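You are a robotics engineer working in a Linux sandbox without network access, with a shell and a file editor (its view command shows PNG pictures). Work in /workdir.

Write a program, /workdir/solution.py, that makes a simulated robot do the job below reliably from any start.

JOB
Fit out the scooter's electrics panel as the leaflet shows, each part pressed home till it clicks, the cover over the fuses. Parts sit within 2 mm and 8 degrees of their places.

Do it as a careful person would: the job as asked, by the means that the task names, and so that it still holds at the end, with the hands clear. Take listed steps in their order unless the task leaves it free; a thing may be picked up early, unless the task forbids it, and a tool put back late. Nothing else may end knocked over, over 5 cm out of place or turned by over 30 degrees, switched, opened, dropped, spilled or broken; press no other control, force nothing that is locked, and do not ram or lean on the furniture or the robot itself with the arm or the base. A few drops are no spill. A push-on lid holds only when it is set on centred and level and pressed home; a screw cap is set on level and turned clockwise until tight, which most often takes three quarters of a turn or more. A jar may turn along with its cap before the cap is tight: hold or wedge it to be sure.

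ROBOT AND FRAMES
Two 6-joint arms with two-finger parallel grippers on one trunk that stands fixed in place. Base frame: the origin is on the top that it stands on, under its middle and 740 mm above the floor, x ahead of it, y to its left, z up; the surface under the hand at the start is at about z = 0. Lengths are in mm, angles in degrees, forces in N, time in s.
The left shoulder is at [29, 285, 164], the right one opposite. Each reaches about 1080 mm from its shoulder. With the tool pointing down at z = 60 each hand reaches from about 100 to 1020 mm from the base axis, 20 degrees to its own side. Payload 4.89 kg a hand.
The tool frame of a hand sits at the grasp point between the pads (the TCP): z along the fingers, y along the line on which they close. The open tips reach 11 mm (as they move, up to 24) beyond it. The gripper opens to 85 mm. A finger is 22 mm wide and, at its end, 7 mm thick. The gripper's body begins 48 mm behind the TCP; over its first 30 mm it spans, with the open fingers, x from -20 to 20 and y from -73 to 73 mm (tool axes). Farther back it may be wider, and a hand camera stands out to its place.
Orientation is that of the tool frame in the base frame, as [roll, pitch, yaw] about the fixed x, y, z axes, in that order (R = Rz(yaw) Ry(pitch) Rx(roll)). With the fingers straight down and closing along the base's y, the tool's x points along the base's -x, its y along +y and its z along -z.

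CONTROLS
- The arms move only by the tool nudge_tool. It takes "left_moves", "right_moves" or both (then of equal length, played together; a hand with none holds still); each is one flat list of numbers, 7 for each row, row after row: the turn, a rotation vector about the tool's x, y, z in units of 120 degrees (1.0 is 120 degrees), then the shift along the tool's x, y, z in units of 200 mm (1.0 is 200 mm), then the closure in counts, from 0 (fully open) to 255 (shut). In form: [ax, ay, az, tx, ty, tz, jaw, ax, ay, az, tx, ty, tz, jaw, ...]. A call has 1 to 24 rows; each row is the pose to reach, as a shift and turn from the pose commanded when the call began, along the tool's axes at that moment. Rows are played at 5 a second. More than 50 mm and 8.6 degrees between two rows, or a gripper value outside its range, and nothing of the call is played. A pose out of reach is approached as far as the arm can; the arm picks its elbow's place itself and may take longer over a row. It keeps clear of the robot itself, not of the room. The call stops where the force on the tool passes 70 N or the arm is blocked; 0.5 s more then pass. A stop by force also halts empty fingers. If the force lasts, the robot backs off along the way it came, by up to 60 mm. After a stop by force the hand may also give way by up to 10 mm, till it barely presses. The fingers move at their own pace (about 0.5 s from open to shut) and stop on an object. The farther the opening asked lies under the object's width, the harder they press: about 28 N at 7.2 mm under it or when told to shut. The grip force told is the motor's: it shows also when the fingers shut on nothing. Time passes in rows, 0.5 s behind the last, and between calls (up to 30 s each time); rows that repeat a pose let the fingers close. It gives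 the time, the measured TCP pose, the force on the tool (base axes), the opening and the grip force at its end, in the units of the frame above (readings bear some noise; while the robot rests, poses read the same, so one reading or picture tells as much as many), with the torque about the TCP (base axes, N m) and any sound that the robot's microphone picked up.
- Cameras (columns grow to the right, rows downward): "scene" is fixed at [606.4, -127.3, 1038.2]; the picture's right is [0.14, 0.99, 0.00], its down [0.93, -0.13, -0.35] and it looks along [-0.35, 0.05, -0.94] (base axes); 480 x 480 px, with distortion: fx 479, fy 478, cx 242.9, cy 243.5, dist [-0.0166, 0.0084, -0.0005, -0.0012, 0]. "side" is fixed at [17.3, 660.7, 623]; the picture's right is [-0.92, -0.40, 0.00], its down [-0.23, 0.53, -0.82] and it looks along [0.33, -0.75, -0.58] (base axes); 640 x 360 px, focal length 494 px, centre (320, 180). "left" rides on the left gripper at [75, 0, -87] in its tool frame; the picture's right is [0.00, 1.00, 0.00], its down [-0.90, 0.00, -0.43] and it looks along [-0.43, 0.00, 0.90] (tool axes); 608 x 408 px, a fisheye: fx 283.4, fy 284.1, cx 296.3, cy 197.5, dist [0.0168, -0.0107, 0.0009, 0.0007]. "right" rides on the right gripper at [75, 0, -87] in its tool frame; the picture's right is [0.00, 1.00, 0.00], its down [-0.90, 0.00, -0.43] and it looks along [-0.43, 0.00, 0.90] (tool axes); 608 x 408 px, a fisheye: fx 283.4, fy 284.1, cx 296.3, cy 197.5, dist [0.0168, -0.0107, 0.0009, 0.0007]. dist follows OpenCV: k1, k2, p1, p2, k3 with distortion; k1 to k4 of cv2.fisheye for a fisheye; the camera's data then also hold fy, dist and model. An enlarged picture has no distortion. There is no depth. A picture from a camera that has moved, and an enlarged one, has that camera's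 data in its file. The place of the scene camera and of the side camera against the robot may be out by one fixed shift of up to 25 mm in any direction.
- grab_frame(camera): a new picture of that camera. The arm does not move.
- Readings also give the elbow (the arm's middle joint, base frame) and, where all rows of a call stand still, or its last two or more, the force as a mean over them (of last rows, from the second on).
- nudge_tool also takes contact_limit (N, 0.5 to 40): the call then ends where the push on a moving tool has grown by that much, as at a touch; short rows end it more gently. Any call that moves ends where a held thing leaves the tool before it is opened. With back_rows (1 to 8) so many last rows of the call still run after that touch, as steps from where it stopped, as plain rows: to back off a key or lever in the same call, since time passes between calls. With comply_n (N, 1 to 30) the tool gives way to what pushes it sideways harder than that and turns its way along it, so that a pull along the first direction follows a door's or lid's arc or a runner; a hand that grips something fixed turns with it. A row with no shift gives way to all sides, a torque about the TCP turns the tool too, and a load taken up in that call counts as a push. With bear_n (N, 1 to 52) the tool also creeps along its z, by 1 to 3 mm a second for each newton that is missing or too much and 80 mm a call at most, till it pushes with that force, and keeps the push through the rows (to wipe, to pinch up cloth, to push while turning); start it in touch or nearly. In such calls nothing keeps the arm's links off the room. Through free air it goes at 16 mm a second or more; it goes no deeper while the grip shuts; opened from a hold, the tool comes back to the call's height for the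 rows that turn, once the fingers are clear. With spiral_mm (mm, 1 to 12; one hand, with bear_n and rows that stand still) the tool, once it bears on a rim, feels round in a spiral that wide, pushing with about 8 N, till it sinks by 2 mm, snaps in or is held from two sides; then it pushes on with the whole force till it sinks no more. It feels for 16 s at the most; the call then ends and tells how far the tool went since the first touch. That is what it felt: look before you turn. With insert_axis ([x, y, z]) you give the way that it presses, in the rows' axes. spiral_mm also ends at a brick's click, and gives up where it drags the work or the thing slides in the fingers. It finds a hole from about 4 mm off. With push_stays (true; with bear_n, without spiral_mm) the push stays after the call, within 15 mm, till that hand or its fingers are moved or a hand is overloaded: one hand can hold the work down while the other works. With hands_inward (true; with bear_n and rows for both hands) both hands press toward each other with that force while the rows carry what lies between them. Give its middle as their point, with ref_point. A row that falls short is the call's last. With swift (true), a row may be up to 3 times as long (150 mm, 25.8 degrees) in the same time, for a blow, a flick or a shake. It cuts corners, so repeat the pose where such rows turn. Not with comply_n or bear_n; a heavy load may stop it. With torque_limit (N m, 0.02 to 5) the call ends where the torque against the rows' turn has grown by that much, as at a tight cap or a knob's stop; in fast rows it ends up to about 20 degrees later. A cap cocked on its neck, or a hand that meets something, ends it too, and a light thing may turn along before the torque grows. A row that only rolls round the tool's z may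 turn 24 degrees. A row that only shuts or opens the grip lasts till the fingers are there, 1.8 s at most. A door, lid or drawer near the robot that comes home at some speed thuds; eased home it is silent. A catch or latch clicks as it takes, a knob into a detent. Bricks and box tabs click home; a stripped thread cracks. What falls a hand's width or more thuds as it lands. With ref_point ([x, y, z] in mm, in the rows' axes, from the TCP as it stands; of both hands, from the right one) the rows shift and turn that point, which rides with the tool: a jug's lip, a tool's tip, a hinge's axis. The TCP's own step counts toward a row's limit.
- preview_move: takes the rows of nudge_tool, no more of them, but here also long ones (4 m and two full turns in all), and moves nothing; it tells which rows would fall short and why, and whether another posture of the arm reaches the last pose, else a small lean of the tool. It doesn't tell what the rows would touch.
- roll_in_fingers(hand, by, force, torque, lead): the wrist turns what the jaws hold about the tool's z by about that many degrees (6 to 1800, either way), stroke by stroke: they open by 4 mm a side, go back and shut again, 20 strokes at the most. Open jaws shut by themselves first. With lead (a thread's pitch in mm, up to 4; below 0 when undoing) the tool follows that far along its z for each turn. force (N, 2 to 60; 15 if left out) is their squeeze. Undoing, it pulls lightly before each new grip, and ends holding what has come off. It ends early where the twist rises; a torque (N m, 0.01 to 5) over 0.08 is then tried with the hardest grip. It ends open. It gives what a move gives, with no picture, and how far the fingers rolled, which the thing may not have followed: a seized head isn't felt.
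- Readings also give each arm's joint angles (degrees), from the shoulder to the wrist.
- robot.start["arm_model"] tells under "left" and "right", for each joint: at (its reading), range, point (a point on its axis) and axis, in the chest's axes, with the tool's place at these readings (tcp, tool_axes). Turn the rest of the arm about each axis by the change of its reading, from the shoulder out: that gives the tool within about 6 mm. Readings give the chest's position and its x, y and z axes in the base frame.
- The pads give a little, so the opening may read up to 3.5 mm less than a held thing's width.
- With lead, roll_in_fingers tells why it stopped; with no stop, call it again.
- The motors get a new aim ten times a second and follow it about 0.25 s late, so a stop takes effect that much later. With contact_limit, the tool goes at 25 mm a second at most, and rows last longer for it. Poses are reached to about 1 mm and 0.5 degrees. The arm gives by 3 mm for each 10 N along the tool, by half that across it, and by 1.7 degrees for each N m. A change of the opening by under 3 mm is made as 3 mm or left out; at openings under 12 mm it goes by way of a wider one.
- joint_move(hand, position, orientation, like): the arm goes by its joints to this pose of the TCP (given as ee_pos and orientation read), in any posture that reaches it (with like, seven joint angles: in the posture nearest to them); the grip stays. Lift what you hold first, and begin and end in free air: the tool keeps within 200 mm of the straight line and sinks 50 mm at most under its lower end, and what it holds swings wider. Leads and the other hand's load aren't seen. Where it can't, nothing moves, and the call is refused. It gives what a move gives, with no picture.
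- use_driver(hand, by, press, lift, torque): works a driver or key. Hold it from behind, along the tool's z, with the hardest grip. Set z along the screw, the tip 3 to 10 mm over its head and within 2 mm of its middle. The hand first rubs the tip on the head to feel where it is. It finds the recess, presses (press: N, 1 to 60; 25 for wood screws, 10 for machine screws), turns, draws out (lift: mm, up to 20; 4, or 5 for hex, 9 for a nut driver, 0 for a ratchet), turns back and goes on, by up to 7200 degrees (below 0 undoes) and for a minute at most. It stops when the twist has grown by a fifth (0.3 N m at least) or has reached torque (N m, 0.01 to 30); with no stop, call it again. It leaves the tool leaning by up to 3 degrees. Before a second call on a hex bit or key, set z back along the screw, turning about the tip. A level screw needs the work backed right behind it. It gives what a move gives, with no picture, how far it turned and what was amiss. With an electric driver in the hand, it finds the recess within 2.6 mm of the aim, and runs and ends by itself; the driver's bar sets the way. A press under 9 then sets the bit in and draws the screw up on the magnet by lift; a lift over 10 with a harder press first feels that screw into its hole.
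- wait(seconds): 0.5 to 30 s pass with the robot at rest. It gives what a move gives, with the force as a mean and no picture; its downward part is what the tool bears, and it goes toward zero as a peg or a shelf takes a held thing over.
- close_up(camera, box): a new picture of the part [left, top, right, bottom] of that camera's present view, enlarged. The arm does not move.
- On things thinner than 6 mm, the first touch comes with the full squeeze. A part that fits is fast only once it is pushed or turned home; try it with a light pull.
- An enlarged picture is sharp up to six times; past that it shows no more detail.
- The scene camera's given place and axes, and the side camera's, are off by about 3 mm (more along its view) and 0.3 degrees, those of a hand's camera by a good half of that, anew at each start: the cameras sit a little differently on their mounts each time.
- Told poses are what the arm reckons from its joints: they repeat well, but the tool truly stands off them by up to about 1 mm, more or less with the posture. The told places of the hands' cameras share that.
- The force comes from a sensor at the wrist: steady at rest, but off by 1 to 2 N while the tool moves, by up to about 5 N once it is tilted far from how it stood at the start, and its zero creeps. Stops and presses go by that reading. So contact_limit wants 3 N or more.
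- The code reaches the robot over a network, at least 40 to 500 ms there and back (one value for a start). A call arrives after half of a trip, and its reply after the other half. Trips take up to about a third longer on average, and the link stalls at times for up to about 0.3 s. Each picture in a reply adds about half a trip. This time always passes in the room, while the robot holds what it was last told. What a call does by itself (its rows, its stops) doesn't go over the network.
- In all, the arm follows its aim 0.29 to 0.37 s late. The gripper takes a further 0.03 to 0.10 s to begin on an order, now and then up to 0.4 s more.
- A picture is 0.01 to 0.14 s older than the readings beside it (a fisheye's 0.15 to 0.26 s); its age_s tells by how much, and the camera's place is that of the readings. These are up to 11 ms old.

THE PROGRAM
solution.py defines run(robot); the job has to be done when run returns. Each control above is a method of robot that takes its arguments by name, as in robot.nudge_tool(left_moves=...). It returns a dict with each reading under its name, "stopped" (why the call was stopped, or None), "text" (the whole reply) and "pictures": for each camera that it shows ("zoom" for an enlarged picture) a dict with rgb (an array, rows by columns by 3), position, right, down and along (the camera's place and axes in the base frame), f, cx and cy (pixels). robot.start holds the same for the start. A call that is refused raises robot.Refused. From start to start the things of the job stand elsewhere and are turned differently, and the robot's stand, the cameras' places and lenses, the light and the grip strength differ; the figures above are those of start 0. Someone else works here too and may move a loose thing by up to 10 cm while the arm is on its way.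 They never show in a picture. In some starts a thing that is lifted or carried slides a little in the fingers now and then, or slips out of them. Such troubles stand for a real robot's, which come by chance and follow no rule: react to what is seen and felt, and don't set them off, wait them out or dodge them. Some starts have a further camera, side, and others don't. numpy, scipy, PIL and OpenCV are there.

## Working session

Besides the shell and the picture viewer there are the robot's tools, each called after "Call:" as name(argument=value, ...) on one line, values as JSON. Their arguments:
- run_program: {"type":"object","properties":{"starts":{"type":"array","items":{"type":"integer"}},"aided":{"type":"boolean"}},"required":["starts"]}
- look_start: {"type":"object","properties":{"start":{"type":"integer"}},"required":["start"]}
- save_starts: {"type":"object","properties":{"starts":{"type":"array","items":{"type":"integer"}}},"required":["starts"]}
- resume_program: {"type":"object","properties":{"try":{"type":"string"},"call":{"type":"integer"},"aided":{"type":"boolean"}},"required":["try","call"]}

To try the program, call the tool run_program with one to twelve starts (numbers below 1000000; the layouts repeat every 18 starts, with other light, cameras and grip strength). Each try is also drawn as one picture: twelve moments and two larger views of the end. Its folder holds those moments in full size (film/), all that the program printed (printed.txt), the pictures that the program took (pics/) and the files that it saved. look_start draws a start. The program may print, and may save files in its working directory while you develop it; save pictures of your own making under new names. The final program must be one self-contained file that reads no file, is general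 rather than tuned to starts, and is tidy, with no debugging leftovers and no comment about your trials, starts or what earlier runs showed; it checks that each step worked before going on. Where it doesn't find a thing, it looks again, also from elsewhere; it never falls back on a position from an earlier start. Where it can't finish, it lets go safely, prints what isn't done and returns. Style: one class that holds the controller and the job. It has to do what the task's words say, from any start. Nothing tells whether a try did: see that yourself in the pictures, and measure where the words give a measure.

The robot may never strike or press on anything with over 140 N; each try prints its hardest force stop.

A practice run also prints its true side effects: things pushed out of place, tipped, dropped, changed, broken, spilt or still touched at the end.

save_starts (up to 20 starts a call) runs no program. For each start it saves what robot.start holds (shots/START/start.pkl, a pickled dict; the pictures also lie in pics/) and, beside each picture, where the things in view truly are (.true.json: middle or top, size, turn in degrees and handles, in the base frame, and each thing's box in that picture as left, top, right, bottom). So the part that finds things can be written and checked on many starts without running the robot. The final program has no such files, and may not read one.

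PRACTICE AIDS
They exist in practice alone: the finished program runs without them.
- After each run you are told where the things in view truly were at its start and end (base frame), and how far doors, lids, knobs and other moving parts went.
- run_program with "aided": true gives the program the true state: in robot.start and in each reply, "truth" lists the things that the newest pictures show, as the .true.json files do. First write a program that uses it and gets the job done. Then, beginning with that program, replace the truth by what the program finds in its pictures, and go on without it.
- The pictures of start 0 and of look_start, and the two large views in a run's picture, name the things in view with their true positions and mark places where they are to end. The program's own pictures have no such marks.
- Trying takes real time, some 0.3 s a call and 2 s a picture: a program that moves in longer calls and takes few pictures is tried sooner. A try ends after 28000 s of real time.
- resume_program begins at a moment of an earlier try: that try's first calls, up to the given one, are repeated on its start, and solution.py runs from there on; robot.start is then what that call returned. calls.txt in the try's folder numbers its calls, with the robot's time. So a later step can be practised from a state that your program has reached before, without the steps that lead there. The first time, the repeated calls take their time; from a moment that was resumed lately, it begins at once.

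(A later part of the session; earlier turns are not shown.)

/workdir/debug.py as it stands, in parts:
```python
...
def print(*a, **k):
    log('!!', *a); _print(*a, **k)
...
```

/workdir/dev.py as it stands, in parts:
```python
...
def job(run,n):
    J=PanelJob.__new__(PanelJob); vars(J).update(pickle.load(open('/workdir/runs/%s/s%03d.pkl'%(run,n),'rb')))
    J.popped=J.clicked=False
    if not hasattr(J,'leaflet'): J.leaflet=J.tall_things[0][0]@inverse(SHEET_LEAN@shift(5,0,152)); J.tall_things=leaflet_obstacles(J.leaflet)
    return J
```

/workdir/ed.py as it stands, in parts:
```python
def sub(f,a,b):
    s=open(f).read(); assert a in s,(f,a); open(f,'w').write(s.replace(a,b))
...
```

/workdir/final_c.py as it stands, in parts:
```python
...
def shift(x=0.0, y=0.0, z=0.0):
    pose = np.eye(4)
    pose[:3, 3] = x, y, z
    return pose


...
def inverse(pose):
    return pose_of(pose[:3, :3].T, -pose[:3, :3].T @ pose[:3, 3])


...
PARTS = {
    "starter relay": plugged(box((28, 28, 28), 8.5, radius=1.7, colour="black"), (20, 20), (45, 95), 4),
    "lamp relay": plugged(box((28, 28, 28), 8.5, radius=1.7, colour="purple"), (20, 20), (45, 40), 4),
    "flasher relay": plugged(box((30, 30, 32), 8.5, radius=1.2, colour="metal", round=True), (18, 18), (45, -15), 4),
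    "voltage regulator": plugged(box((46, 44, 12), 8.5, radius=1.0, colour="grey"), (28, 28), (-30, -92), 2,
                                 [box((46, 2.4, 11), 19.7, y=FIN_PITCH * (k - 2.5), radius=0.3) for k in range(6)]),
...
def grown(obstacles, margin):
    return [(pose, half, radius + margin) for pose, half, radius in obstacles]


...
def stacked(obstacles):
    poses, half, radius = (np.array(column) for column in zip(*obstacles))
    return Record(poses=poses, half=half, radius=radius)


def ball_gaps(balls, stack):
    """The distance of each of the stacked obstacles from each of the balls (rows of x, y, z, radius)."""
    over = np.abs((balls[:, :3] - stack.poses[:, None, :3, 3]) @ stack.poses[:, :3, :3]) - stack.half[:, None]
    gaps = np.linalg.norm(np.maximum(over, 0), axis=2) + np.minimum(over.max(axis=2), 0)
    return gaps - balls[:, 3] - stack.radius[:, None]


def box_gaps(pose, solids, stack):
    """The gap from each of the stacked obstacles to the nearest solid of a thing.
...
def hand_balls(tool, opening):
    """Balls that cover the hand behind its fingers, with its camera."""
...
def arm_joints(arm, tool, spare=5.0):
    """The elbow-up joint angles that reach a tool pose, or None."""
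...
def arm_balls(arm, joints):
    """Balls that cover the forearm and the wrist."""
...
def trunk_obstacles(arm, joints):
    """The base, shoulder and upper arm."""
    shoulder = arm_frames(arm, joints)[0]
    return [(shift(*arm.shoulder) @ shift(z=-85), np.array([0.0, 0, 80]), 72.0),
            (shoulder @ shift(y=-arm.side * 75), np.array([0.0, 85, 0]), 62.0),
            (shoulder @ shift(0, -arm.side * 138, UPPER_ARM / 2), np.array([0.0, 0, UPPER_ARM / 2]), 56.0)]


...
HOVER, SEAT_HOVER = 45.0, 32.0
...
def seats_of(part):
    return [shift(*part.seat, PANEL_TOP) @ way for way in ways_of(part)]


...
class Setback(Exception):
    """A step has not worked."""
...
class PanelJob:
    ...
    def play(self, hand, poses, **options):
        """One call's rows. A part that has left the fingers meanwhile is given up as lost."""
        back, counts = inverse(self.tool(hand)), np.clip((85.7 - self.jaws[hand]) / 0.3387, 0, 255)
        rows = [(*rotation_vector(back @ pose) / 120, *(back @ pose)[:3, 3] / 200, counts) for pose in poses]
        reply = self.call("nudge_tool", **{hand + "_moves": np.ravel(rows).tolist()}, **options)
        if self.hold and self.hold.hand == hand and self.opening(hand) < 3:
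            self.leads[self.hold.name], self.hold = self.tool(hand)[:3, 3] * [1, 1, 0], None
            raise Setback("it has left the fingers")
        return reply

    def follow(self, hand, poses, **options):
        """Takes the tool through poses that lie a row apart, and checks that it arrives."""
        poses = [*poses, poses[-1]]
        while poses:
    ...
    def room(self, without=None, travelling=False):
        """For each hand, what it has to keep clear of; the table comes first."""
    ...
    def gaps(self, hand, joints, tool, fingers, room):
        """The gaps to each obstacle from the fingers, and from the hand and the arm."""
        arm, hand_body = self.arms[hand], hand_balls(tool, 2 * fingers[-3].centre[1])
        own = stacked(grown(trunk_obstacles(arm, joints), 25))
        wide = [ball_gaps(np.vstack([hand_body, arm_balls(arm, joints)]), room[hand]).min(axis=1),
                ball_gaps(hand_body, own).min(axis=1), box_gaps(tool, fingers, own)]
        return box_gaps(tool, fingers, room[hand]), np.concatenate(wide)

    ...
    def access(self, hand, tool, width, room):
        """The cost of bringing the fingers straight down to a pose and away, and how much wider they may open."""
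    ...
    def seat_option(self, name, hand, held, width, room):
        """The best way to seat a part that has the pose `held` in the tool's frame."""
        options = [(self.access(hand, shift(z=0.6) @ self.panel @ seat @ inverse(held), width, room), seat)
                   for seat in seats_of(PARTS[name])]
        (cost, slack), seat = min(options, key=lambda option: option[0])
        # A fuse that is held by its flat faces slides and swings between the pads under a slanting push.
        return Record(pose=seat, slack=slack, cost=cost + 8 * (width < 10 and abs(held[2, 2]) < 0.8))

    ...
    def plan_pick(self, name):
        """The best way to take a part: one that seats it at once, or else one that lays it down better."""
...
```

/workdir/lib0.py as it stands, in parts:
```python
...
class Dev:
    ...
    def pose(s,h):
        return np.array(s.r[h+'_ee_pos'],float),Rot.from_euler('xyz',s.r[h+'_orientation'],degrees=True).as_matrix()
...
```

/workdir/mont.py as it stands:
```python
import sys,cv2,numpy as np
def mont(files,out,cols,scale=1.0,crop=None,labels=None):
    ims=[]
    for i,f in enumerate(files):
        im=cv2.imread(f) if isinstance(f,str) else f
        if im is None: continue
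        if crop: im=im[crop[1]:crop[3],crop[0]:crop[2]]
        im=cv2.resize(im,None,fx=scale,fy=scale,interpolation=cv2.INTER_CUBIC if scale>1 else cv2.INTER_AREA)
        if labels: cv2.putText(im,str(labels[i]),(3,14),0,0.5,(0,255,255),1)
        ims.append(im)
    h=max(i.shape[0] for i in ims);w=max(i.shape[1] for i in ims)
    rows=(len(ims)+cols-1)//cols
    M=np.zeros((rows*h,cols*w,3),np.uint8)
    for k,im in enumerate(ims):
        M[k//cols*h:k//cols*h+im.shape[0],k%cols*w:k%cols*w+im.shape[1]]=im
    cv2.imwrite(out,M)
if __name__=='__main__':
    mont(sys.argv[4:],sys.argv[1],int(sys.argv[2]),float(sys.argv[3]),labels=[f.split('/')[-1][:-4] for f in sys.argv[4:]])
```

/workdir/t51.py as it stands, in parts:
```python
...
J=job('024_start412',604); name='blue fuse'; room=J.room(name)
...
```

```bash
cd /workdir && sed -n 160,350p src/a_geometry.py; sed -n 1,200p src/e_grasp.py
```

```text
            (pose @ shift(140, 0, 70), np.array([55.0, 220, 70]), 0.0)]


TABLE = [(shift(400, 0, -50), np.array([1000.0, 1000, 50]), 0.2)]
POST = [(shift(0, 0, 10), np.array([0.0, 0, 20]), 50.0), (shift(-15, 0, 87), np.array([90.0, 27, 11]), 0.0),
        (shift(0, 0, 90) @ turn("y", -13) @ shift(0, 0, 400), np.array([0.0, 0, 400]), 22.0)]


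def bounds(solids, pose=np.eye(4)):
    """The least and the greatest coordinates of a thing."""
    centres = apply(pose, [solid.centre for solid in solids])
    half = np.array([solid.half for solid in solids]) @ np.abs(pose[:3, :3].T)
    return (centres - half).min(axis=0), (centres + half).max(axis=0)


def grown(obstacles, margin):
    return [(pose, half, radius + margin) for pose, half, radius in obstacles]


def widened(obstacles, margin):
    """Upright obstacles with a margin at their sides alone, since a part may have to be taken off their tops."""
    return [(pose, half + [margin, margin, 0], radius + 0.2) for pose, half, radius in obstacles]


def stacked(obstacles):
    poses, half, radius = (np.array(column) for column in zip(*obstacles))
    return Record(poses=poses, half=half, radius=radius)


def ball_gaps(balls, stack):
    """The distance of each of the stacked obstacles from each of the balls (rows of x, y, z, radius)."""
    over = np.abs((balls[:, :3] - stack.poses[:, None, :3, 3]) @ stack.poses[:, :3, :3]) - stack.half[:, None]
    gaps = np.linalg.norm(np.maximum(over, 0), axis=2) + np.minimum(over.max(axis=2), 0)
    return gaps - balls[:, 3] - stack.radius[:, None]


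def box_gaps(pose, solids, stack):
    """The gap from each of the stacked obstacles to the nearest solid of a thing.

    It is taken along the best separating axis, or from the solids' corners where the obstacle is round.
    """
    local = inverse(pose) @ stack.poses
    theirs = local[:, :3, :3].transpose(0, 2, 1)
    ours = np.broadcast_to(np.eye(3), theirs.shape)
    axes = unit(np.hstack([ours, theirs, np.cross(ours[:, :, None], theirs[:, None]).reshape(-1, 9, 3) + 1e-6]))
    centres, half = np.array([solid.centre for solid in solids]), np.array([solid.half for solid in solids])
    gaps = (np.abs(axes @ (local[:, :3, 3:] - centres.T)) - np.abs(axes) @ half.T
            - np.abs(axes @ local[:, :3, :3]) @ stack.half[:, :, None]).max(axis=1).min(axis=1) - stack.radius
    blunt = stack.radius > 25
    if blunt.any():
        corners = apply(pose, (centres[:, None] + half[:, None] * CORNERS).reshape(-1, 3))
        round_ones = Record(poses=stack.poses[blunt], half=stack.half[blunt], radius=stack.radius[blunt])
        gaps[blunt] = ball_gaps(np.pad(corners, ((0, 0), (0, 1))), round_ones).min(axis=1)
    return gaps


def lattice(solid, spacing):
    """Points on the surface of a solid's box."""
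    axes = [np.linspace(-half, half, int(np.ceil(2 * half / spacing)) + 1) for half in solid.half]
    points = np.array(list(itertools.product(*axes)))
    return points[(np.abs(points) > solid.half - 1e-6).any(axis=1)] + solid.centre


# ---------------------------------------------------------------- the arms

SIDE = {"left": 1, "right": -1}
DOWN = pose_of(np.diag([-1.0, 1.0, -1.0]))
CAMERA = np.array([75.0, 0.0, -87.0])
UPPER_ARM, FOREARM, WRIST_ASIDE, WRIST_AHEAD, HAND = 425.0, 392.0, 134.0, 100.0, 242.0
PAD_WIDTH, PAD_THICKNESS, PAD_LENGTH, OPEN = 22.0, 6.6, 37.5, 85.0


def tip_reach(opening):
    """How far the finger tips lie beyond the TCP."""
    return np.sqrt(57.5 ** 2 - (opening / 2 - 5.65) ** 2) - 33.0


def finger_solids(opening):
    """Boxes round the pads, their holders and the links, in the tool frame."""
    tip, solids = tip_reach(opening), []
    for side in (-1, 1):
        inner = side * opening / 2
        solids += [box((PAD_WIDTH, PAD_THICKNESS, PAD_LENGTH), tip - PAD_LENGTH, y=inner + side * PAD_THICKNESS / 2),
                   box((15, 7, 36), tip - 42.5, y=inner + side * 10),
                   box((30, 34, 22), tip - 61, y=inner + side * 17)]
    return solids


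def hand_blinds(tool, opening):
    """What a hand hides from its own camera."""
    return placed(tool, finger_solids(opening) + [box((40, 146, 45), -93)])


@functools.cache
def finger_sweep(width, slack):
    """The room that the fingers take from a hold on `width` till they are `slack` wider."""
    return finger_solids(width) + finger_solids(width + slack)


def hand_balls(tool, opening):
    """Balls that cover the hand behind its fingers, with its camera."""
    reach = 46 + opening / 8
    balls = [(0, y, z, 20) for y in np.linspace(-reach, reach, 7) for z in (-62, -80)]
    balls += [(0, 0, z, 39) for z in np.arange(-112, -245, -22)] + [(0, 0, -HAND - 25, 45)]
    balls += [(81, y, -99, 20) for y in (-5, 5)] + [(52, 0, -116, 12)]
    balls = np.array(balls + [(-44, y, z, 16) for y in (-6, 6) for z in (-87, -108)], float)
    return np.column_stack([apply(tool, balls[:, :3]), balls[:, 3]])


def arm_frames(arm, joints):
    """The frames of shoulder, elbow, wrist and tool for six joint angles."""
    side = arm.side
    shoulder = shift(*arm.shoulder) @ turn("z", -side * joints[0]) @ turn("y", joints[1])
    elbow = shoulder @ shift(z=UPPER_ARM) @ turn("y", joints[2])
    wrist = elbow @ shift(z=FOREARM) @ turn("y", -joints[3])
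    tool = (wrist @ shift(WRIST_AHEAD, -side * WRIST_ASIDE) @ turn("x", side * (joints[4] - 90))
            @ turn("z", side * joints[5]) @ DOWN @ shift(z=HAND))
    return shoulder, elbow, wrist, tool


def arm_joints(arm, tool, spare=5.0):
    """The elbow-up joint angles that reach a tool pose, or None."""
    centre = apply(tool, [0, 0, -HAND]) - arm.shoulder
    radius = np.hypot(*centre[:2])
    if radius < WRIST_ASIDE + 40:
        return None
    heading = bearing(centre) + arm.side * np.degrees(np.arcsin(WRIST_ASIDE / radius))
    rest = turn("z", -heading) @ tool @ DOWN
    pitch = np.degrees(np.arctan2(rest[0, 2], rest[2, 2]))
    roll = -np.degrees(np.arcsin(np.clip(rest[1, 2], -1, 1)))
    twist = np.degrees(np.arctan2(rest[1, 0], rest[1, 1]))
    ahead = np.sqrt(radius ** 2 - WRIST_ASIDE ** 2) - WRIST_AHEAD * np.cos(np.radians(pitch))
    up = centre[2] + WRIST_AHEAD * np.sin(np.radians(pitch))
    cosine = (ahead ** 2 + up ** 2 - UPPER_ARM ** 2 - FOREARM ** 2) / (2 * UPPER_ARM * FOREARM)
    if abs(cosine) > 0.93:
        return None
    bend = np.arccos(cosine)
    lean = np.degrees(np.arctan2(ahead, up) - np.arctan2(FOREARM * np.sin(bend), UPPER_ARM + FOREARM * cosine))
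    joints = np.array([-arm.side * heading, lean, np.degrees(bend), lean + np.degrees(bend) - pitch,
                       90 + arm.side * roll, arm.side * twist])
    if (joints < arm.limits[:, 0] + spare).any() or (joints > arm.limits[:, 1] - spare).any():
        return None
    return joints


def arm_balls(arm, joints):
    """Balls that cover the forearm and the wrist."""
    _, elbow, wrist, _ = arm_frames(arm, joints)
    aside = -arm.side
    forearm = apply(elbow, [(0, aside * 7, z) for z in np.linspace(0, FOREARM, 9)])
    housings = apply(wrist, [(0, aside * y, 0) for y in (-20, 30, 80, 134)]
                     + [(x, aside * WRIST_ASIDE, 0) for x in (-25, 50, 100)])
    return np.column_stack([np.vstack([forearm, housings]), [62] + [45] * 15])


def trunk_obstacles(arm, joints):
    """The base, shoulder and upper arm."""
    shoulder = arm_frames(arm, joints)[0]
    return [(shift(*arm.shoulder) @ shift(z=-85), np.array([0.0, 0, 80]), 72.0),
            (shoulder @ shift(y=-arm.side * 75), np.array([0.0, 85, 0]), 62.0),
            (shoulder @ shift(0, -arm.side * 138, UPPER_ARM / 2), np.array([0.0, 0, UPPER_ARM / 2]), 56.0)]


def limb_obstacles(arm, joints):
    """The forearm, wrist and hand."""
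    _, elbow, wrist, tool = arm_frames(arm, joints)
    return [(elbow @ shift(z=FOREARM / 2), np.array([0.0, 0, FOREARM / 2]), 60.0),
            (wrist @ shift(40, -arm.side * 60), np.array([60.0, 75, 0]), 50.0),
            (tool @ shift(20, 0, -130), np.array([50.0, 40, 120]), 35.0)]


def arm_of(start, hand):
    model = start["arm_model"][hand]
    return Record(side=SIDE[hand], shoulder=np.add(model["point"][0], start["chest position"]),
                  limits=np.delete(np.array(model["range"], float), 2, axis=0))


# ---------------------------------------------------------------- ways to grip, to look and to move

ROW = (44.0, 7.4)
JOINT_WEIGHTS = np.array([1, 1, 1, 0.6, 0.6, 0.4])
HOVER, SEAT_HOVER = 45.0, 32.0
REGRIP_COST, DEAD_END_COST, SHUNNED_COST = 2.0, 15.0, 6.0
# Where a part is offered to its socket, one try after the other: along the pads, across them, and a turn for cans.
TRIES = [(0, 0, 0), (0, 0, 4), (0, 0, -4), (1.4, 0, 0), (-1.4, 0, 0), (0, 1.2, 0), (0, -1.2, 0), (0, 0, 8), (0, 0, -8),
         (2.8, 0, 0), (-2.8, 0, 0), (1.4, 1.2, 0), (-1.4, -1.2, 0), (1.4, -1.2, 0), (-1.4, 1.2, 0), (4.2, 0, 0),
         (-4.2, 0, 0)]
# Places round the panel by which a part may be carried.
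BYPASS = [(x, y, z) for x in (-135, 135) for y in (-215, -90, 0, 50, 100, 215) for z in (62, 95)]
STRAIGHT_DOWN = np.array([[0.0, 0, -1]])
OTHER = {"left": "right", "right": "left"}
PARK = {hand: shift(310, side * 300, 470) @ DOWN for hand, side in SIDE.items()}


@functools.cache
def grasps_of(name):
    """The ways to grip a part: the tool's pose in the part's frame, the width between the pads, and a cost."""
    part = PARTS[name]
    body, (bottom, top) = part.solids[0], bounds(part.solids)
    low, thin = body.centre - body.half, part.kind == "fuse"
    corners, inset = np.array(list(itertools.product(*zip(low, top)))), 0.7 if thin else 2.0
    pad = np.float32([(-11, 0), (11, 0), (11, -PAD_LENGTH), (-11, -PAD_LENGTH)])
    grasps = []
    for closing, angle in itertools.product(range(2 if thin else 3), range(0, 360, 15)):
        width, y = (top - bottom)[closing], np.eye(3)[closing]
        z = apply(spin(y * angle), np.eye(3)[closing - 1])
        x = np.cross(y, z)
        # The tips go past the middle, but stop short of the faces on which the part may rest.
        tip, overhang = (low + top) / 2 + 12 * z, PAD_WIDTH / 2 * np.abs(x)
        tip = np.where(z < -0.45, np.maximum(tip, low + inset + overhang - [0, 0, 0.2 * thin]), tip)
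        tip = np.where(z > 0.45, np.minimum(tip, top - inset - overhang), tip)
        tip[closing] = (bottom + top)[closing] / 2
        if thin:
            offsets = [(np.array([0, 0, up]) - back * z, abs(up) / 16 + 0.8 * back)
                       for up in (0, 4, -4, 8, -8) for back in (0, 1.2, 3.5)]
        else:
            offsets = [(side * max(8.0, 0.7 * body.half @ np.abs(x)) * x, 1.2 * abs(side)) for side in (0, 1, -1)]
        for offset, extra in offsets + [(-9 * z, 0)]:
            tips = pose_of(np.array([x, y, z]).T, tip + offset)
            face = cv2.convexHull(np.float32(apply(inverse(tips), corners)[:, ::2]))
            area = cv2.intersectConvexConvex(face, pad)[0]
            if width < 62 and area > (11.5 if thin else 130) and face[..., 1].min() > -46:
                cost = 1.2 * max(0, 1 - area / (40 if thin else 400)) + extra + 0.8 * (closing == 2)
                grasps += [Record(pose=tips @ turn("z", flip) @ shift(z=-tip_reach(width)), width=width, cost=cost)
                           for flip in (0, 180)]
    return sorted(grasps, key=lambda grasp: grasp.cost)


def from_above(tool, width):
    """Tells whether the hand comes from above, with pads that stay over the table when they shut on `width`."""
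    tips = itertools.product((-PAD_WIDTH / 2, PAD_WIDTH / 2), (-width / 2, width / 2), [tip_reach(width)])
    return tool[2, 2] < -0.45 and apply(tool, list(tips))[:, 2].min() > 0.2


def overreach(hand, point):
    """The cost of working on the other hand's side."""
    return (max(0, -SIDE[hand] * point[1]) / 150) ** 2


def ways_of(part):
    """The turns that leave a part's shape as it is."""
    return [turn("z", 360 * k / part.ways) for k in range(part.ways)]


def seats_of(part):
    return [shift(*part.seat, PANEL_TOP) @ way for way in ways_of(part)]


def camera_pose(eye, yaw, tilt):
    """The tool's pose that puts its camera at `eye`."""
    return shift(*eye) @ turn("z", yaw) @ turn("y", tilt) @ DOWN @ shift(*-CAMERA)


STATIONS = [(hand, camera_pose((360, side * y, 420), -90 * side, tilt))
            for hand, side in SIDE.items() for y, tilt in ((340, 26), (130, 10))]


def joint_path(arm, start, end):
    """(joints, tool pose) at steps that are short enough for one row each."""
    count = 1
    while True:
        steps = [(joints, arm_frames(arm, joints)[3]) for joints in np.linspace(start, end, count + 1)]
        worst = max(np.max(np.divide(apart(a[1], b[1]), ROW)) for a, b in zip(steps, steps[1:]))
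        if worst <= 1:
            return steps[1:]
        count = max(count + 1, int(count * worst))


def posture_holds(arm, joints):
    """Tells whether the arm, sent to the tool pose of these joint angles, takes these very angles."""
    taken = arm_joints(arm, arm_frames(arm, joints)[3], spare=1.0)
    return taken is not None and np.abs(taken - joints).max() < 0.1 and abs(joints[4] - 90) < 78


def stopovers(arm, first, last, poses, strays):
    """Joint angles at which a way may bend: at `poses`, back from and above its ends, and at `strays` chance places."""
    poses = poses + [shift(z=up) @ arm_frames(arm, end)[3] @ shift(z=-back)
                     for end in (first, last) for back in (0, 90) for up in (0, 40, 80, 140, 220, 320) if back or up]
    stops = [joints for joints in (arm_joints(arm, pose) for pose in poses) if joints is not None]
    chance = np.random.default_rng(strays)
    for share in np.clip(chance.uniform(-0.3, 1.3, strays), 0, 1):
        stops.append(first + share * (last - first) + chance.normal(0, 25, 6) * chance.uniform(0.2, 1))
    return stops


def shortest_way(stops, weights, passable, patience=400):
    """The shortest chain of stops from the first to the second, if any. Only the legs that it needs are tried."""
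    lengths = (np.linalg.norm((stops[:, None] - stops) * JOINT_WEIGHTS, axis=2) + 8) * weights
    clear = functools.cache(lambda a, b: passable(stops[a], stops[b]))
    for _ in range(patience):
        before, chain = dijkstra(lengths, indices=1, return_predecessors=True)[1], [0]
        while chain[-1] != 1:
            if before[chain[-1]] < 0:
                return []
            chain.append(before[chain[-1]])
        barred = next((leg for leg in itertools.pairwise(chain) if not clear(*leg)), None)
        if barred is None:
            return stops[chain]
        lengths[barred] = lengths[barred[::-1]] = np.inf
    return []


def grown_way(first, last, free, rounds):
    """Joint angles at short steps along some clear way, if any. A tree is grown from each end till the two meet."""
    chance = np.random.default_rng(rounds)
    trees = [Record(tips=np.array([end]), branches=[[end]]) for end in (first, last)]

    def extended(tree, aim):
        distances = np.linalg.norm((tree.tips - aim) * JOINT_WEIGHTS, axis=1)
        branch = tree.branches[distances.argmin()]
        for joints in itertools.takewhile(free, np.linspace(branch[-1], aim, int(distances.min() / 2) + 2)[1:]):
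            branch, tree.tips = [*branch, joints], np.vstack([tree.tips, joints])
            tree.branches.append(branch)
        return branch

    for _ in range(rounds):
        ours, theirs = sorted(trees, key=lambda tree: len(tree.tips))
        near = extended(ours, chance.choice(ours.tips) + chance.normal(0, 20, 6) * chance.uniform(0.2, 1))
        far = extended(theirs, near[-1])
        if np.allclose(far[-1], near[-1]):
            return near + far[-2::-1] if ours is trees[0] else far + near[-2::-1]
    return []


def straightened(way, passable):
    """Leaves out the steps of a way that can be cut off."""
    if len(way) < 3:
        return way
    onward = next((k for k in range(len(way) - 1, 1, -1) if passable(way[0], way[k])), 1)
    return [way[0], *straightened(way[onward:], passable)]


def share_over(points, things, margin):
    """For each two points, how much of the line between them runs over the things or within `margin` of them."""
    lines = np.linspace(points[:, None], points[None], 12) * [1, 1, 0] + [0, 0, 10]
    gaps = ball_gaps(np.pad(lines.reshape(-1, 3), ((0, 0), (0, 1))), stacked(things))
    return (gaps.min(axis=0) < margin).reshape(lines.shape[:3]).mean(axis=0)


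def free_spots(part, near, room):
    """Some open places for a part on the table, not far from a point."""
    points = np.array([(x, y, 25, 0) for x in range(200, 600, 25) for y in range(-450, 451, 25)], float)
    space = np.min([ball_gaps(points, stack)[1:].min(axis=0) for stack in room.values()], axis=0)
    space -= np.linalg.norm(part.solids[0].half[:2])
    merit = np.minimum(space, 70) - 0.08 * np.linalg.norm(points[:, :2] - near[:2], axis=1)
    merit[space < 22], spots = -np.inf, []
    while len(spots) < 7 and merit.max() > -np.inf:
        spots.append(points[merit.argmax(), :2])
        merit[np.linalg.norm(points[:, :2] - spots[-1], axis=1) < 70] = -np.inf
    return spots


def fingertip_poses(part, pose):
    """(cost, pose) of the ways to set the shut finger tips on top of a part, the best first."""
    points = apply(levelled(part, pose), lattice(hull_of(part)[0], 1.5))
    crown, found = points[points[:, 2] > points[:, 2].max() - 1], []
    middle = np.array([*crown.mean(axis=0)[:2], crown[:, 2].max()])
    for yaw, tilt, offset in itertools.product(range(0, 360, 15), (0, -25, 25, -50, 50), offsets_within(15, 5)):
        face = shift(*middle) @ turn("z", yaw) @ shift(*offset)
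        under = (np.abs(apply(inverse(face), crown)[:, :2]) < [2 if tilt else PAD_WIDTH / 2 - 1, PAD_THICKNESS - 1])
        if under.all(axis=1).sum() >= min(3, len(crown)):
            tool = face @ turn("y", tilt) @ DOWN @ shift(np.sign(tilt) * PAD_WIDTH / 2, 0, -tip_reach(0))
            found.append((abs(tilt) / 25 + np.linalg.norm(offset) / (4 if tilt else 8), tool))
    return sorted(found, key=lambda option: option[0])


def pushing_poses(part, pose, way):
    """(cost, pose) of the ways to set the shut finger tips down behind a part that is to be pushed along a way."""
    frame, pose, found = turn("z", bearing(way)), levelled(part, pose), []
    (low, high), hull = bounds(hull_of(part), inverse(frame) @ pose), stacked(placed(pose, hull_of(part)))
    for yaw, aside, height in itertools.product(range(0, 360, 90), (0, -4, 4, -8, 8), (2, 4.5, 8, 12)):
        if low[2] + height < high[2] - 2.5:
            tools = (frame @ shift(low[0] - back, (low[1] + high[1]) / 2 + aside, low[2] + height) @ turn("z", yaw)
                     @ DOWN @ shift(z=-tip_reach(0)) for back in itertools.count(4, 1.5))
            tool = next(tool for tool in tools if box_gaps(tool, finger_sweep(0, 0), hull).min() > 2)
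```

```bash
cd /workdir && export OMP_NUM_THREADS=1 && cat > t67.py <<'EOF'
from dev import *
import re
# lowest arm / hand clearance over the table at the low poses of logged runs
rows=[]
for d in sorted(glob.glob('runs/03[13]_start*')+glob.glob('runs/02[5-9]_start*')+glob.glob('runs/030_start*')):
    ss=sorted(glob.glob(d+'/s*.pkl'))
    if not ss: continue
    run=d.split('/')[1]
    for f in ss:
        n=int(re.findall(r's(\d+)\.pkl',f)[0]); J=job(run,n)
        if J.hold is None: continue
        h=J.hold; arm=J.arms[h.hand]
        def low(tool):
            q=arm_joints(arm,tool,spare=0)
            if q is None: return (999,999)
            b=arm_balls(arm,q); hb=hand_balls(tool,h.width)
            return round((b[:,2]-b[:,3]).min()), round((hb[:,2]-hb[:,3]).min())
        t=h.plan.tool; tilt=round(np.degrees(np.arccos(min(1,-t[2,2]))))
        rows.append(('pick',h.name,tilt,*low(t),run))
        if h.direct:
            s=J.seat_option(h.name,h.hand,h.pose,h.width,J.room())
            t=J.panel@s.pose@inverse(h.pose); tilt=round(np.degrees(np.arccos(min(1,-t[2,2]))))
            rows.append(('seat',h.name,tilt,*low(t),run))
pickle.dump(rows,open('lows.pkl','wb'))
print(len(rows))
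import collections
for kind in ('pick','seat'):
    c=collections.defaultdict(list)
    for r in rows:
        if r[0]==kind: c[(PARTS[r[1]].kind,int(round(r[2]/15)*15))].append(r[3:5])
    for k in sorted(c):
        a=np.array(c[k]); print(kind,k,len(a),'arm',np.percentile(a[:,0],(0,10,25,50,100)),'hand',np.percentile(a[:,1],(0,10,50,100)))
EOF
python t67.py
```

```text
723
pick ('cover', 0) 20 arm [222. 222. 222. 222. 222.] hand [67. 67. 67. 67.]
pick ('fuse', 0) 71 arm [215. 222. 222. 222. 247.] hand [67. 67. 67. 92.]
pick ('fuse', 15) 15 arm [216. 216. 216. 216. 223.] hand [67. 67. 67. 96.]
pick ('fuse', 30) 8 arm [163.   171.4  187.75 192.   192.  ] hand [53. 53. 53. 61.]
pick ('fuse', 45) 13 arm [152. 152. 152. 152. 152.] hand [18. 18. 40. 40.]
pick ('fuse', 60) 141 arm [ 6. 84. 98. 98. 99.] hand [12. 12. 12. 12.]
pick ('unit', 0) 57 arm [222. 223. 224. 229. 231.] hand [67. 68. 74. 76.]
pick ('unit', 15) 16 arm [216.   216.   216.75 217.   224.  ] hand [67. 67. 68. 75.]
pick ('unit', 30) 36 arm [130.  131.5 146.5 193.  201. ] hand [52. 53. 54. 70.]
pick ('unit', 45) 41 arm [129. 145. 153. 153. 163.] hand [17. 19. 41. 51.]
pick ('unit', 60) 16 arm [100. 100. 100. 100. 104.] hand [13. 13. 13. 17.]
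seat ('cover', 0) 20 arm [247. 247. 247. 247. 249.] hand [92. 92. 93. 94.]
seat ('fuse', 30) 139 arm [190.  221.8 223.  223.  231. ] hand [82. 83. 84. 92.]
seat ('fuse', 45) 3 arm [150.  155.6 164.  178.  179. ] hand [45. 45. 45. 45.]
seat ('unit', 0) 41 arm [254. 254. 255. 255. 257.] hand [ 99.  99. 100. 103.]
seat ('unit', 15) 4 arm [230.   231.5  233.75 241.5  252.  ] hand [100.  100.3 101.  102. ]
seat ('unit', 30) 14 arm [187.  190.5 219.5 224.  229. ] hand [85.  85.  87.5 95. ]
seat ('unit', 45) 38 arm [100.   112.7  123.75 184.   187.  ] hand [45.  50.7 52.  75. ]
seat ('unit', 60) 30 arm [ 32.   42.8  50.5 122.5 137. ] hand [11. 13. 46. 51.]
```

```bash
cd /workdir && grep -c "stops so far" runs/033_start529/log.txt; grep -m2 "stops so far" runs/033_start529/log.txt | cut -c1-300; for f in $(grep -l "passed its limit at 70" runs/0{19,2,3}*/log.txt); do echo $f; grep -B7 -A4 "passed its limit at 70" $f | cut -c1-190; done; awk '{d=$2-p; p=$2; printf "%s:%s%.1f ", $1, ($4=="nudge_tool"?"":substr($4,1,1)), d} NR%20==0{print ""}' runs/034_start540/calls.txt | sed -n '16,37p'
```

```text
0
runs/019_start200/log.txt
[581 1650]  [298.7 179.9 99.1] F [0.3 -0.3 -0.2] op 0.0
[582 1652]  [298.4 181. 63.7] F [0.5 0.2 -0.2] op 0.0
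[583 1653]  [299.6 181.2 63.] F [0. -0.2 -0.4] op 0.0
[584 1655]  [298.7 181. 62.9] F [0.1 -0.4 -0.6] op 0.0
[585 1658]  reply stopped in row 12 (left hand): the force on the tool changed by as much as was asked; the commanded pose now lies on the row's line, as far along as the tool got []
[585 1658]  [297.9 180.5 53.2] F [0.5 0.2 0.8] op 0.0
[586 1659]  [297.9 180.5 53.] F [-1.9 1.3 9.1] op 0.0
[587 1660]  reply stopped in row 5 (left hand): the force on the tool passed its limit at 70 N (the readings are from after the stop); the commanded pose is now the measured one []
[587 1660]  [296.8 186.9 53.2] F [0.3 -0.6 0.3] op 0.0
[588 1662]  [296.6 187.1 97.9] F [0.2 -0.1 -0.6] op 0.0
[588 1662] FIND yellow fuse
[596 1675] PINPOINT yellow fuse asked [299. 185. 27.] at [298.2 188. 27.2] panel [-62. 58. 27.] up [-0. 1. -0.] score 0.82 edges 0.67 share 1.00 ('TRUE', [298.0, 188.0, 27.0], 90) 3s
runs/019_start210/log.txt
[562 1181]  [296.3 113.1 98.8] F [0.5 0.4 -0.5] op 0.0
[563 1183]  [296.4 112.3 63.1] F [-0.2 0.8 0.2] op 0.0
[564 1184]  [297.8 112.9 63.4] F [-0.4 -0.1 0.4] op 0.0
[565 1186]  [296.6 112.4 62.2] F [-0.3 -0.2 0.6] op 0.0
[566 1189]  reply stopped in row 12 (left hand): the force on the tool changed by as much as was asked; the commanded pose now lies on the row's line, as far along as the tool got []
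[566 1189]  [297.1 113.9 53.5] F [-0.4 0.3 0.7] op 0.0
[567 1190]  [297.1 113.8 53.3] F [-2.6 1.7 8.4] op 0.0
[568 1191]  reply stopped in row 4 (left hand): the force on the tool passed its limit at 70 N (the readings are from after the stop); the commanded pose is now the measured one []
[568 1191]  [297.1 114.3 53.5] F [-0.4 0.4 0.4] op 0.0
[569 1193]  [296.8 114. 98.7] F [0.6 0.5 -1.3] op 0.0
[569 1193] FIND orange fuse
[577 1204] PINPOINT orange fuse asked [302. 111. 27.] at [298.7 110.6 27.2] panel [-61. 81. 27.] up [-0. 1. 0.] score 0.75 edges 0.79 share 1.00 ('TRUE', [299.0, 111.0, 27.0], 90) 3s
--
[595 1256]  [300.8 121.6 99.2] F [-0.1 0.3 0.3] op 0.0
[596 1259]  [299.9 121. 63.3] F [0.1 -0.4 -0.1] op 0.0
[597 1260]  [300. 120.8 63.4] F [-0.2 0.1 -0.5] op 0.0
[598 1261]  [301.3 120.4 63.5] F [-0.3 0.4 -0.2] op 0.0
[599 1264]  reply stopped in row 10 (left hand): the force on the tool changed by as much as was asked; the commanded pose now lies on the row's line, as far along as the tool got []
[599 1264]  [300.1 121. 53.4] F [-0.1 0.4 0.9] op 0.0
[600 1265]  [300.1 121. 53.2] F [-1.8 1.8 8.8] op 0.0
[601 1268]  reply stopped in row 12 (left hand): the force on the tool passed its limit at 70 N (the readings are from after the stop); the commanded pose is now the measured one []
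[601 1268]  [291.1 137.9 53.7] F [0.1 0.4 0.4] op 0.0
[602 1270]  [290.9 137.6 98.4] F [0.2 0.2 -0.9] op 0.0
[602 1270] FIND orange fuse
[631 1328] PINPOINT orange fuse asked [289. 137. 27.] at [291.4 129.5 27.3] panel [-69. 100. 27.] up [-0. 1. -0.] score 0.82 edges 0.75 share 1.00 ('TRUE', [292.0, 130.0, 27.0], 90) 4s
runs/021_start200/log.txt
[[ -0.3  -1.   -0.  298.4]
 [ -1.    0.3  -0.  156.5]
 [  0.    0.   -1.   63. ]
 [  0.    0.    0.    1. ]]
yaw 90 press 3 12 0 z 53.3 F [1.2, -1.0, 4.7] way [-1.5 30.   0. ] tool [-1.7 30.3 -0.1] fuse (array([ 0., 18.,  0.]), 90) stop 
yaw 90 press 3.8 12 0 z 53.3 F [0.8, 0.8, 0.9] way [-1.5 30.   0. ] tool [-1.  24.7 -0.2] fuse (array([ 1., 15.,  0.]), 90) stop stopped in row 14 (left hand): the force on the tool passed i
yaw 90 press 3 4 0 z 53.2 F [-1.9, -1.3, 6.2] way [ -2. -30.   0.] tool [ -1.5 -18.5  -0.1] fuse (array([ 2., -8.,  0.]), 90) stop stopped in row 6 (left hand): the force on the tool changed
yaw 90 press 3 22 0 z 53.4 F [-0.5, -1.3, 10.4] way [-3. 30.  0.] tool [-3.  29.1 -0.5] fuse (array([-1., 17.,  0.]), 90) stop 
yaw 90 press 3 12 25 z 55.4 F [-0.2, -2.2, 4.4] way [ -2.5 -30.    0. ] tool [  0.1 -13.   -0.1] fuse (array([ 3., -9.,  0.]), 90) stop stopped in row 10 (left hand): the force on the tool c
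yaw 90 press 3 12 -25 z 56.0 F [-0.2, -0.4, -0.9] way [ -4. -30.   0.] tool [ -4.5 -30.2  -3.1] fuse (array([ -1., -13.,   0.]), 90) stop 
runs/022_start314/log.txt
[496 1298] shut 0.0 31.4 F [0. -0.2 -0.5]
[497 1302]  [246.4 -74. 99.] F [-0.2 0.2 0.] op 0.0
[498 1305]  [247.4 -74.3 63.2] F [-0.5 -0.2 0.2] op 0.0
[499 1306]  [247.4 -74.4 63.2] F [-0.8 -0.1 0.4] op 0.0
[500 1308]  [246.5 -74.2 63.1] F [0. -0.2 -0.1] op 0.0
[501 1311]  reply stopped in row 12 (left hand): the force on the tool changed by as much as was asked; the commanded pose now lies on the row's line, as far along as the tool got []
[501 1311]  [246.8 -74.5 53.1] F [-0.3 -0.4 0.3] op 0.0
[502 1312]  reply stopped in row 6 (left hand): the force on the tool passed its limit at 70 N (the readings are from after the stop); the commanded pose is now the measured one []
[502 1312]  [245.8 -68.3 53.1] F [-0.6 -0.4 -0.1] op 0.0
[503 1314]  [244.9 -68. 98.] F [-0.5 -0.1 -0.8] op 0.0
[503 1314] FIND green fuse
[512 1331] PINPOINT green fuse asked [249. -78. 27.] at [248.3 -80.7 27.3] panel [-61. -60. 27.] up [0. 1. 0.] score 0.91 edges 0.81 share 0.89 ('TRUE', [248.0, -80.0, 27.0], 90) 5s
301:1.8 302:1.8 303:1.9 304:1.4 305:1.8 306:1.7 307:c0.3 308:5.6 309:1.9 310:3.5 311:c0.3 312:5.0 313:4.5 314:c0.3 315:1.9 316:2.7 317:1.4 318:1.4 319:1.4 320:1.9 
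321:1.6 322:c0.4 323:5.8 324:3.2 325:c0.4 326:c1.0 327:2.3 328:1.4 329:1.4 330:1.9 331:1.8 332:1.8 333:1.8 334:1.9 335:1.4 336:2.3 337:1.7 338:c0.4 339:2.1 340:2.3 
341:c0.4 342:2.5 343:g0.3 344:c0.6 345:3.0 346:c0.3 347:3.1 348:3.1 349:c0.3 350:1.7 351:2.6 352:1.4 353:1.5 354:1.4 355:1.9 356:1.6 357:c0.3 358:5.5 359:c0.4 360:c0.7 
361:2.4 362:1.4 363:1.5 364:1.8 365:1.9 366:1.8 367:1.8 368:1.9 369:1.4 370:2.3 371:1.6 372:c0.3 373:4.2 374:1.9 375:3.5 376:c0.3 377:4.9 378:1.8 379:5.3 380:2.3 
381:c0.3 382:1.7 383:2.7 384:1.4 385:1.5 386:1.4 387:1.8 388:1.7 389:c0.4 390:6.5 391:3.9 392:c0.3 393:c0.8 394:2.4 395:1.4 396:1.4 397:1.8 398:1.9 399:1.8 400:1.8 
401:1.4 402:2.3 403:1.6 404:c0.4 405:5.7 406:5.1 407:c0.3 408:1.7 409:2.6 410:1.5 411:1.8 412:1.7 413:c0.4 414:6.9 415:c0.3 416:1.7 417:3.1 418:1.8 419:1.7 420:3.6 
421:c0.5 422:1.7 423:2.6 424:1.4 425:1.5 426:1.4 427:1.8 428:1.7 429:c0.3 430:5.5 431:3.0 432:c0.3 433:c0.6 434:2.4 435:1.5 436:1.4 437:1.9 438:1.8 439:1.8 440:1.4 
441:2.3 442:1.7 443:c0.3 444:7.9 445:c0.3 446:1.7 447:2.7 448:1.4 449:1.4 450:1.5 451:1.8 452:1.6 453:c0.4 454:9.5 455:5.2 456:c0.3 457:1.7 458:3.2 459:1.8 460:1.6 
461:5.7 462:c0.4 463:1.7 464:2.6 465:1.4 466:1.5 467:1.4 468:1.8 469:1.7 470:c0.3 471:5.9 472:3.2 473:c0.4 474:c0.5 475:2.4 476:1.5 477:1.4 478:1.9 479:1.8 480:1.8 
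481:1.8 482:1.5 483:1.8 484:1.6 485:c0.4 486:9.0 487:2.6 488:c0.4 489:1.7 490:2.7 491:1.4 492:1.4 493:1.5 494:1.8 495:1.7 496:c0.3 497:8.6 498:4.9 499:c0.3 500:1.7 
501:3.1 502:1.8 503:1.6 504:5.6 505:2.6 506:c0.3 507:1.7 508:2.7 509:1.4 510:1.5 511:1.4 512:1.8 513:1.7 514:c0.4 515:5.0 516:c0.3 517:1.6 518:3.3 519:1.9 520:1.6 
521:c4.1 522:1.7 523:2.6 524:1.5 525:1.4 526:1.4 527:1.9 528:1.6 529:c0.4 530:6.8 531:2.8 532:2.4 533:2.3 534:g0.3 535:c0.6 536:7.3 537:5.1 538:c0.3 539:1.7 540:2.7 
541:1.4 542:1.4 543:1.9 544:1.6 545:c0.3 546:6.4 547:c0.4 548:1.6 549:3.2 550:1.9 551:1.6 552:4.0 553:c0.4 554:1.6 555:2.6 556:1.4 557:1.5 558:1.4 559:1.9 560:1.6 
561:c0.3 562:5.5 563:c0.4 564:1.6 565:3.2 566:1.8 567:1.7 568:4.9 569:2.1 570:5.9 571:1.2 572:c0.4 573:1.6 574:2.7 575:1.4 576:1.5 577:1.5 578:1.8 579:1.7 580:c0.3 
581:6.1 582:3.1 583:c0.3 584:c0.6 585:2.5 586:1.8 587:1.9 588:1.9 589:1.4 590:1.8 591:1.7 592:c0.3 593:4.8 594:3.7 595:c0.3 596:1.7 597:2.6 598:1.5 599:1.4 600:1.5 
601:1.8 602:1.7 603:c0.3 604:4.9 605:2.4 606:1.9 607:g0.4 608:c0.6 609:7.4 610:4.7 611:c0.3 612:1.7 613:2.7 614:1.4 615:1.4 616:1.5 617:1.9 618:1.6 619:c0.4 620:6.9 
621:c0.4 622:1.6 623:3.2 624:1.9 625:1.6 626:6.6 627:2.9 628:c0.3 629:1.7 630:2.6 631:1.5 632:1.5 633:1.4 634:1.8 635:1.7 636:c0.3 637:6.8 638:4.6 639:c0.3 640:c0.6 
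641:2.5 642:1.4 643:1.5 644:1.8 645:1.8 646:1.9 647:1.4 648:2.2 649:1.7 650:c0.3 651:8.4 652:c0.3 653:1.9 654:2.7 655:1.4 656:1.4 657:1.4 658:1.9 659:1.6 660:c0.3 
661:6.8 662:c0.3 663:1.7 664:3.3 665:1.8 666:1.7 667:4.4 668:c0.4 669:1.7 670:2.7 671:1.4 672:1.4 673:1.5 674:1.8 675:1.7 676:c0.4 677:6.0 678:4.8 679:2.0 680:3.3 
681:g0.3 682:2.7 683:g0.4 684:c0.6 685:3.2 686:c0.4 687:8.6 688:4.5 689:c0.4 690:1.7 691:2.7 692:1.4 693:1.4 694:1.4 695:1.9 696:1.6 697:c0.3 698:10.1 699:c0.3 700:1.6 
701:3.1 702:1.9 703:1.6 704:7.4 705:2.8 706:c0.4 707:1.7 708:2.6 709:1.5 710:1.4 711:1.9 712:1.6 713:c0.4 714:5.8 715:c0.3 716:c0.6 717:2.5 718:1.5 719:1.4 720:1.8 
721:1.9 722:1.8 723:1.8 724:1.9 725:1.8 726:1.8 727:1.4 728:1.5 729:1.4 730:c0.4 731:c0.5 732:2.6 733:1.4 734:1.5 735:1.8 736:1.8 737:1.9 738:1.8 739:1.8 740:1.9 
```

```bash
cd /workdir && export OMP_NUM_THREADS=1 && cat ed.py && python - <<'EOF'
from ed import *
sub(E,'''HOVER, SEAT_HOVER = 45.0, 32.0
''','''HOVER, SEAT_HOVER = 45.0, 32.0
# The arm stays higher than any loose part, since one may have been moved and the arm's links have no force sensor.
HEADROOM = 50.0
''')
sub(F,'''        own = stacked(grown(trunk_obstacles(arm, joints), 25))
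        wide = [ball_gaps(np.vstack([hand_body, arm_balls(arm, joints)]), room[hand]).min(axis=1),
                ball_gaps(hand_body, own).min(axis=1), box_gaps(tool, fingers, own)]
''','''        own, links = stacked(grown(trunk_obstacles(arm, joints), 25)), arm_balls(arm, joints)
        wide = [ball_gaps(np.vstack([hand_body, links]), room[hand]).min(axis=1), ball_gaps(hand_body, own).min(axis=1),
                box_gaps(tool, fingers, own), links[:, 2] - links[:, 3] - HEADROOM]
''')
sub(F,'''        """One call's rows. A part that has left the fingers meanwhile is given up as lost."""''',
'''        """One call's rows. It is a setback if the held part has left the fingers or the arm has met something."""''')
sub(F,'''            raise Setback("it has left the fingers")
        return reply
''','''            raise Setback("it has left the fingers")
        if "leant on" in reply["text"]:
            self.shunned.append((hand, poses[-1]))
            raise Setback(f"the {hand} arm has met something")
        return reply
''')
EOF
cat > t68.py <<'EOF'
from dev import *
import re
from multiprocessing import Pool
def low(J,hand,tool):
    q=arm_joints(J.arms[hand],tool,spare=0)
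    if q is None: return 999
    b=arm_balls(J.arms[hand],q); return round((b[:,2]-b[:,3]).min())
def tilt(t): return round(np.degrees(np.arccos(min(1,-t[2,2]))))
def work(d):
    out=[]; run=d.split('/')[1]; ns=sorted(int(re.findall(r's(\d+)\.pkl',f)[0]) for f in glob.glob(d+'/s*.pkl'))
    for prev,n in zip(ns,ns[1:]):
        J=job(run,n); h=J.hold
        if h is None: continue
        lows=[low(J,h.hand,h.plan.tool)]
        if h.direct:
            lows.append(min(low(J,h.hand,J.panel@s@inverse(h.pose)) for s in seats_of(PARTS[h.name]) if globals().__setitem__('HEADROOM',-99) or J.access(h.hand,shift(z=.6)@J.panel@s@inverse(h.pose),h.width,J.room())[0]<=J.seat_option(h.name,h.hand,h.pose,h.width,J.room()).cost+1e-6) )
        globals()['HEADROOM']=50.0
        if min(lows)<66:
            K=job(run,prev)
            if K.hold is None and h.name in K.loose:
                p=K.plan_pick(h.name)
                if p is None: out.append(f'{run} {prev} {h.name} {lows} -> NONE'); continue
                l=[low(K,p.hand,p.tool)]
                if p.direct:
                    s=K.seat_option(h.name,p.hand,p.held,p.grasp.width,K.room(h.name)); t=K.panel@s.pose@inverse(p.held); l+=[low(K,p.hand,t),tilt(t)]
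                out.append(f'{run} {prev} {h.name} {lows} -> {p.hand} direct {p.direct} tilt {tilt(p.tool)} total {p.total:.1f} {l}')
    return out
if __name__=='__main__':
    ds=[d for d in sorted(glob.glob('runs/03[013]_start*')+glob.glob('runs/02[5-9]_start*')) if glob.glob(d+'/s*.pkl')]
    with Pool(4) as P:
        for o in P.imap(work,ds):
            for l in o: print(l,flush=True)
EOF
nproc; timeout 500 python t68.py; awk 'length>120' src/*.py
```

```text
def sub(f,a,b):
    s=open(f).read(); assert a in s,(f,a); open(f,'w').write(s.replace(a,b))
def cut(f,a,b,new):
    s=open(f).read(); i=s.index(a); j=s.index(b,i) if b else len(s); open(f,'w').write(s[:i]+new+s[j:])
A,B,C,D,E_,F,G,H=['/workdir/src/'+n+'.py' for n in 'a_geometry b_camera c_fit d_plan e_grasp f_job g_look h_work'.split()]
1
025_start430 197 diode pack [193, 54] -> left direct True tilt 30 total 2.9 [193, 51, 60]
025_start430 309 yellow fuse [6, 223] -> left direct True tilt 60 total 3.6 [6, 223, 30]
025_start432 62 lamp relay [193, 44] -> right direct True tilt 30 total 1.0 [193, 43, 60]
025_start432 182 diode pack [155, 50] -> right direct True tilt 30 total 2.9 [155, 49, 60]
025_start433 196 diode pack [193, 47] -> right direct True tilt 30 total 2.7 [193, 49, 60]
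025_start434 191 diode pack [193, 47] -> left direct True tilt 30 total 1.9 [193, 50, 60]
025_start434 328 yellow fuse [8, 223] -> left direct True tilt 60 total 3.0 [10, 223, 30]
025_start434 347 yellow fuse [8, 223] -> right direct True tilt 60 total 3.0 [10, 223, 30]
025_start434 406 blue fuse [9, 223] -> left direct True tilt 60 total 3.0 [10, 223, 30]
025_start434 473 orange fuse [58, 223] -> right direct True tilt 60 total 2.0 [58, 223, 30]
025_start435 455 diode pack [193, 65] -> left direct True tilt 30 total 1.9 [193, 67, 60]
025_start435 610 green fuse [49, 223] -> right direct True tilt 60 total 2.7 [48, 223, 30]
025_start439 66 lamp relay [193, 43] -> left direct True tilt 30 total 1.0 [193, 39, 60]
025_start440 285 green fuse [46, 223] -> right direct True tilt 60 total 3.3 [49, 223, 30]
025_start448 198 diode pack [193, 62] -> left direct True tilt 30 total 2.7 [193, 50, 60]
031_start512 430 green fuse [47, 224] -> right direct True tilt 60 total 3.2 [49, 223, 30]
031_start514 34 starter relay [132, 32] -> left direct True tilt 30 total 1.0 [132, 133, 60]
031_start514 63 lamp relay [167, 40] -> left direct True tilt 30 total 1.0 [167, 39, 60]
031_start514 93 flasher relay [193, 52] -> right direct True tilt 30 total 1.0 [193, 46, 60]
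033_start529 65 lamp relay [193, 41] -> left direct True tilt 30 total 1.0 [193, 39, 60]
033_start529 609 red fuse [11, 231] -> right direct True tilt 60 total 2.6 [12, 231, 30]
033_start530 291 green fuse [51, 223] -> right direct True tilt 60 total 3.3 [49, 223, 30]
033_start530 402 blue fuse [52, 223] -> right direct True tilt 60 total 8.6 [51, 223, 30]Traceback (most recent call last):
  File "<stdin>", line 2, in <module>
NameError: name 'E' is not defined. Did you mean: 'E_'?
```

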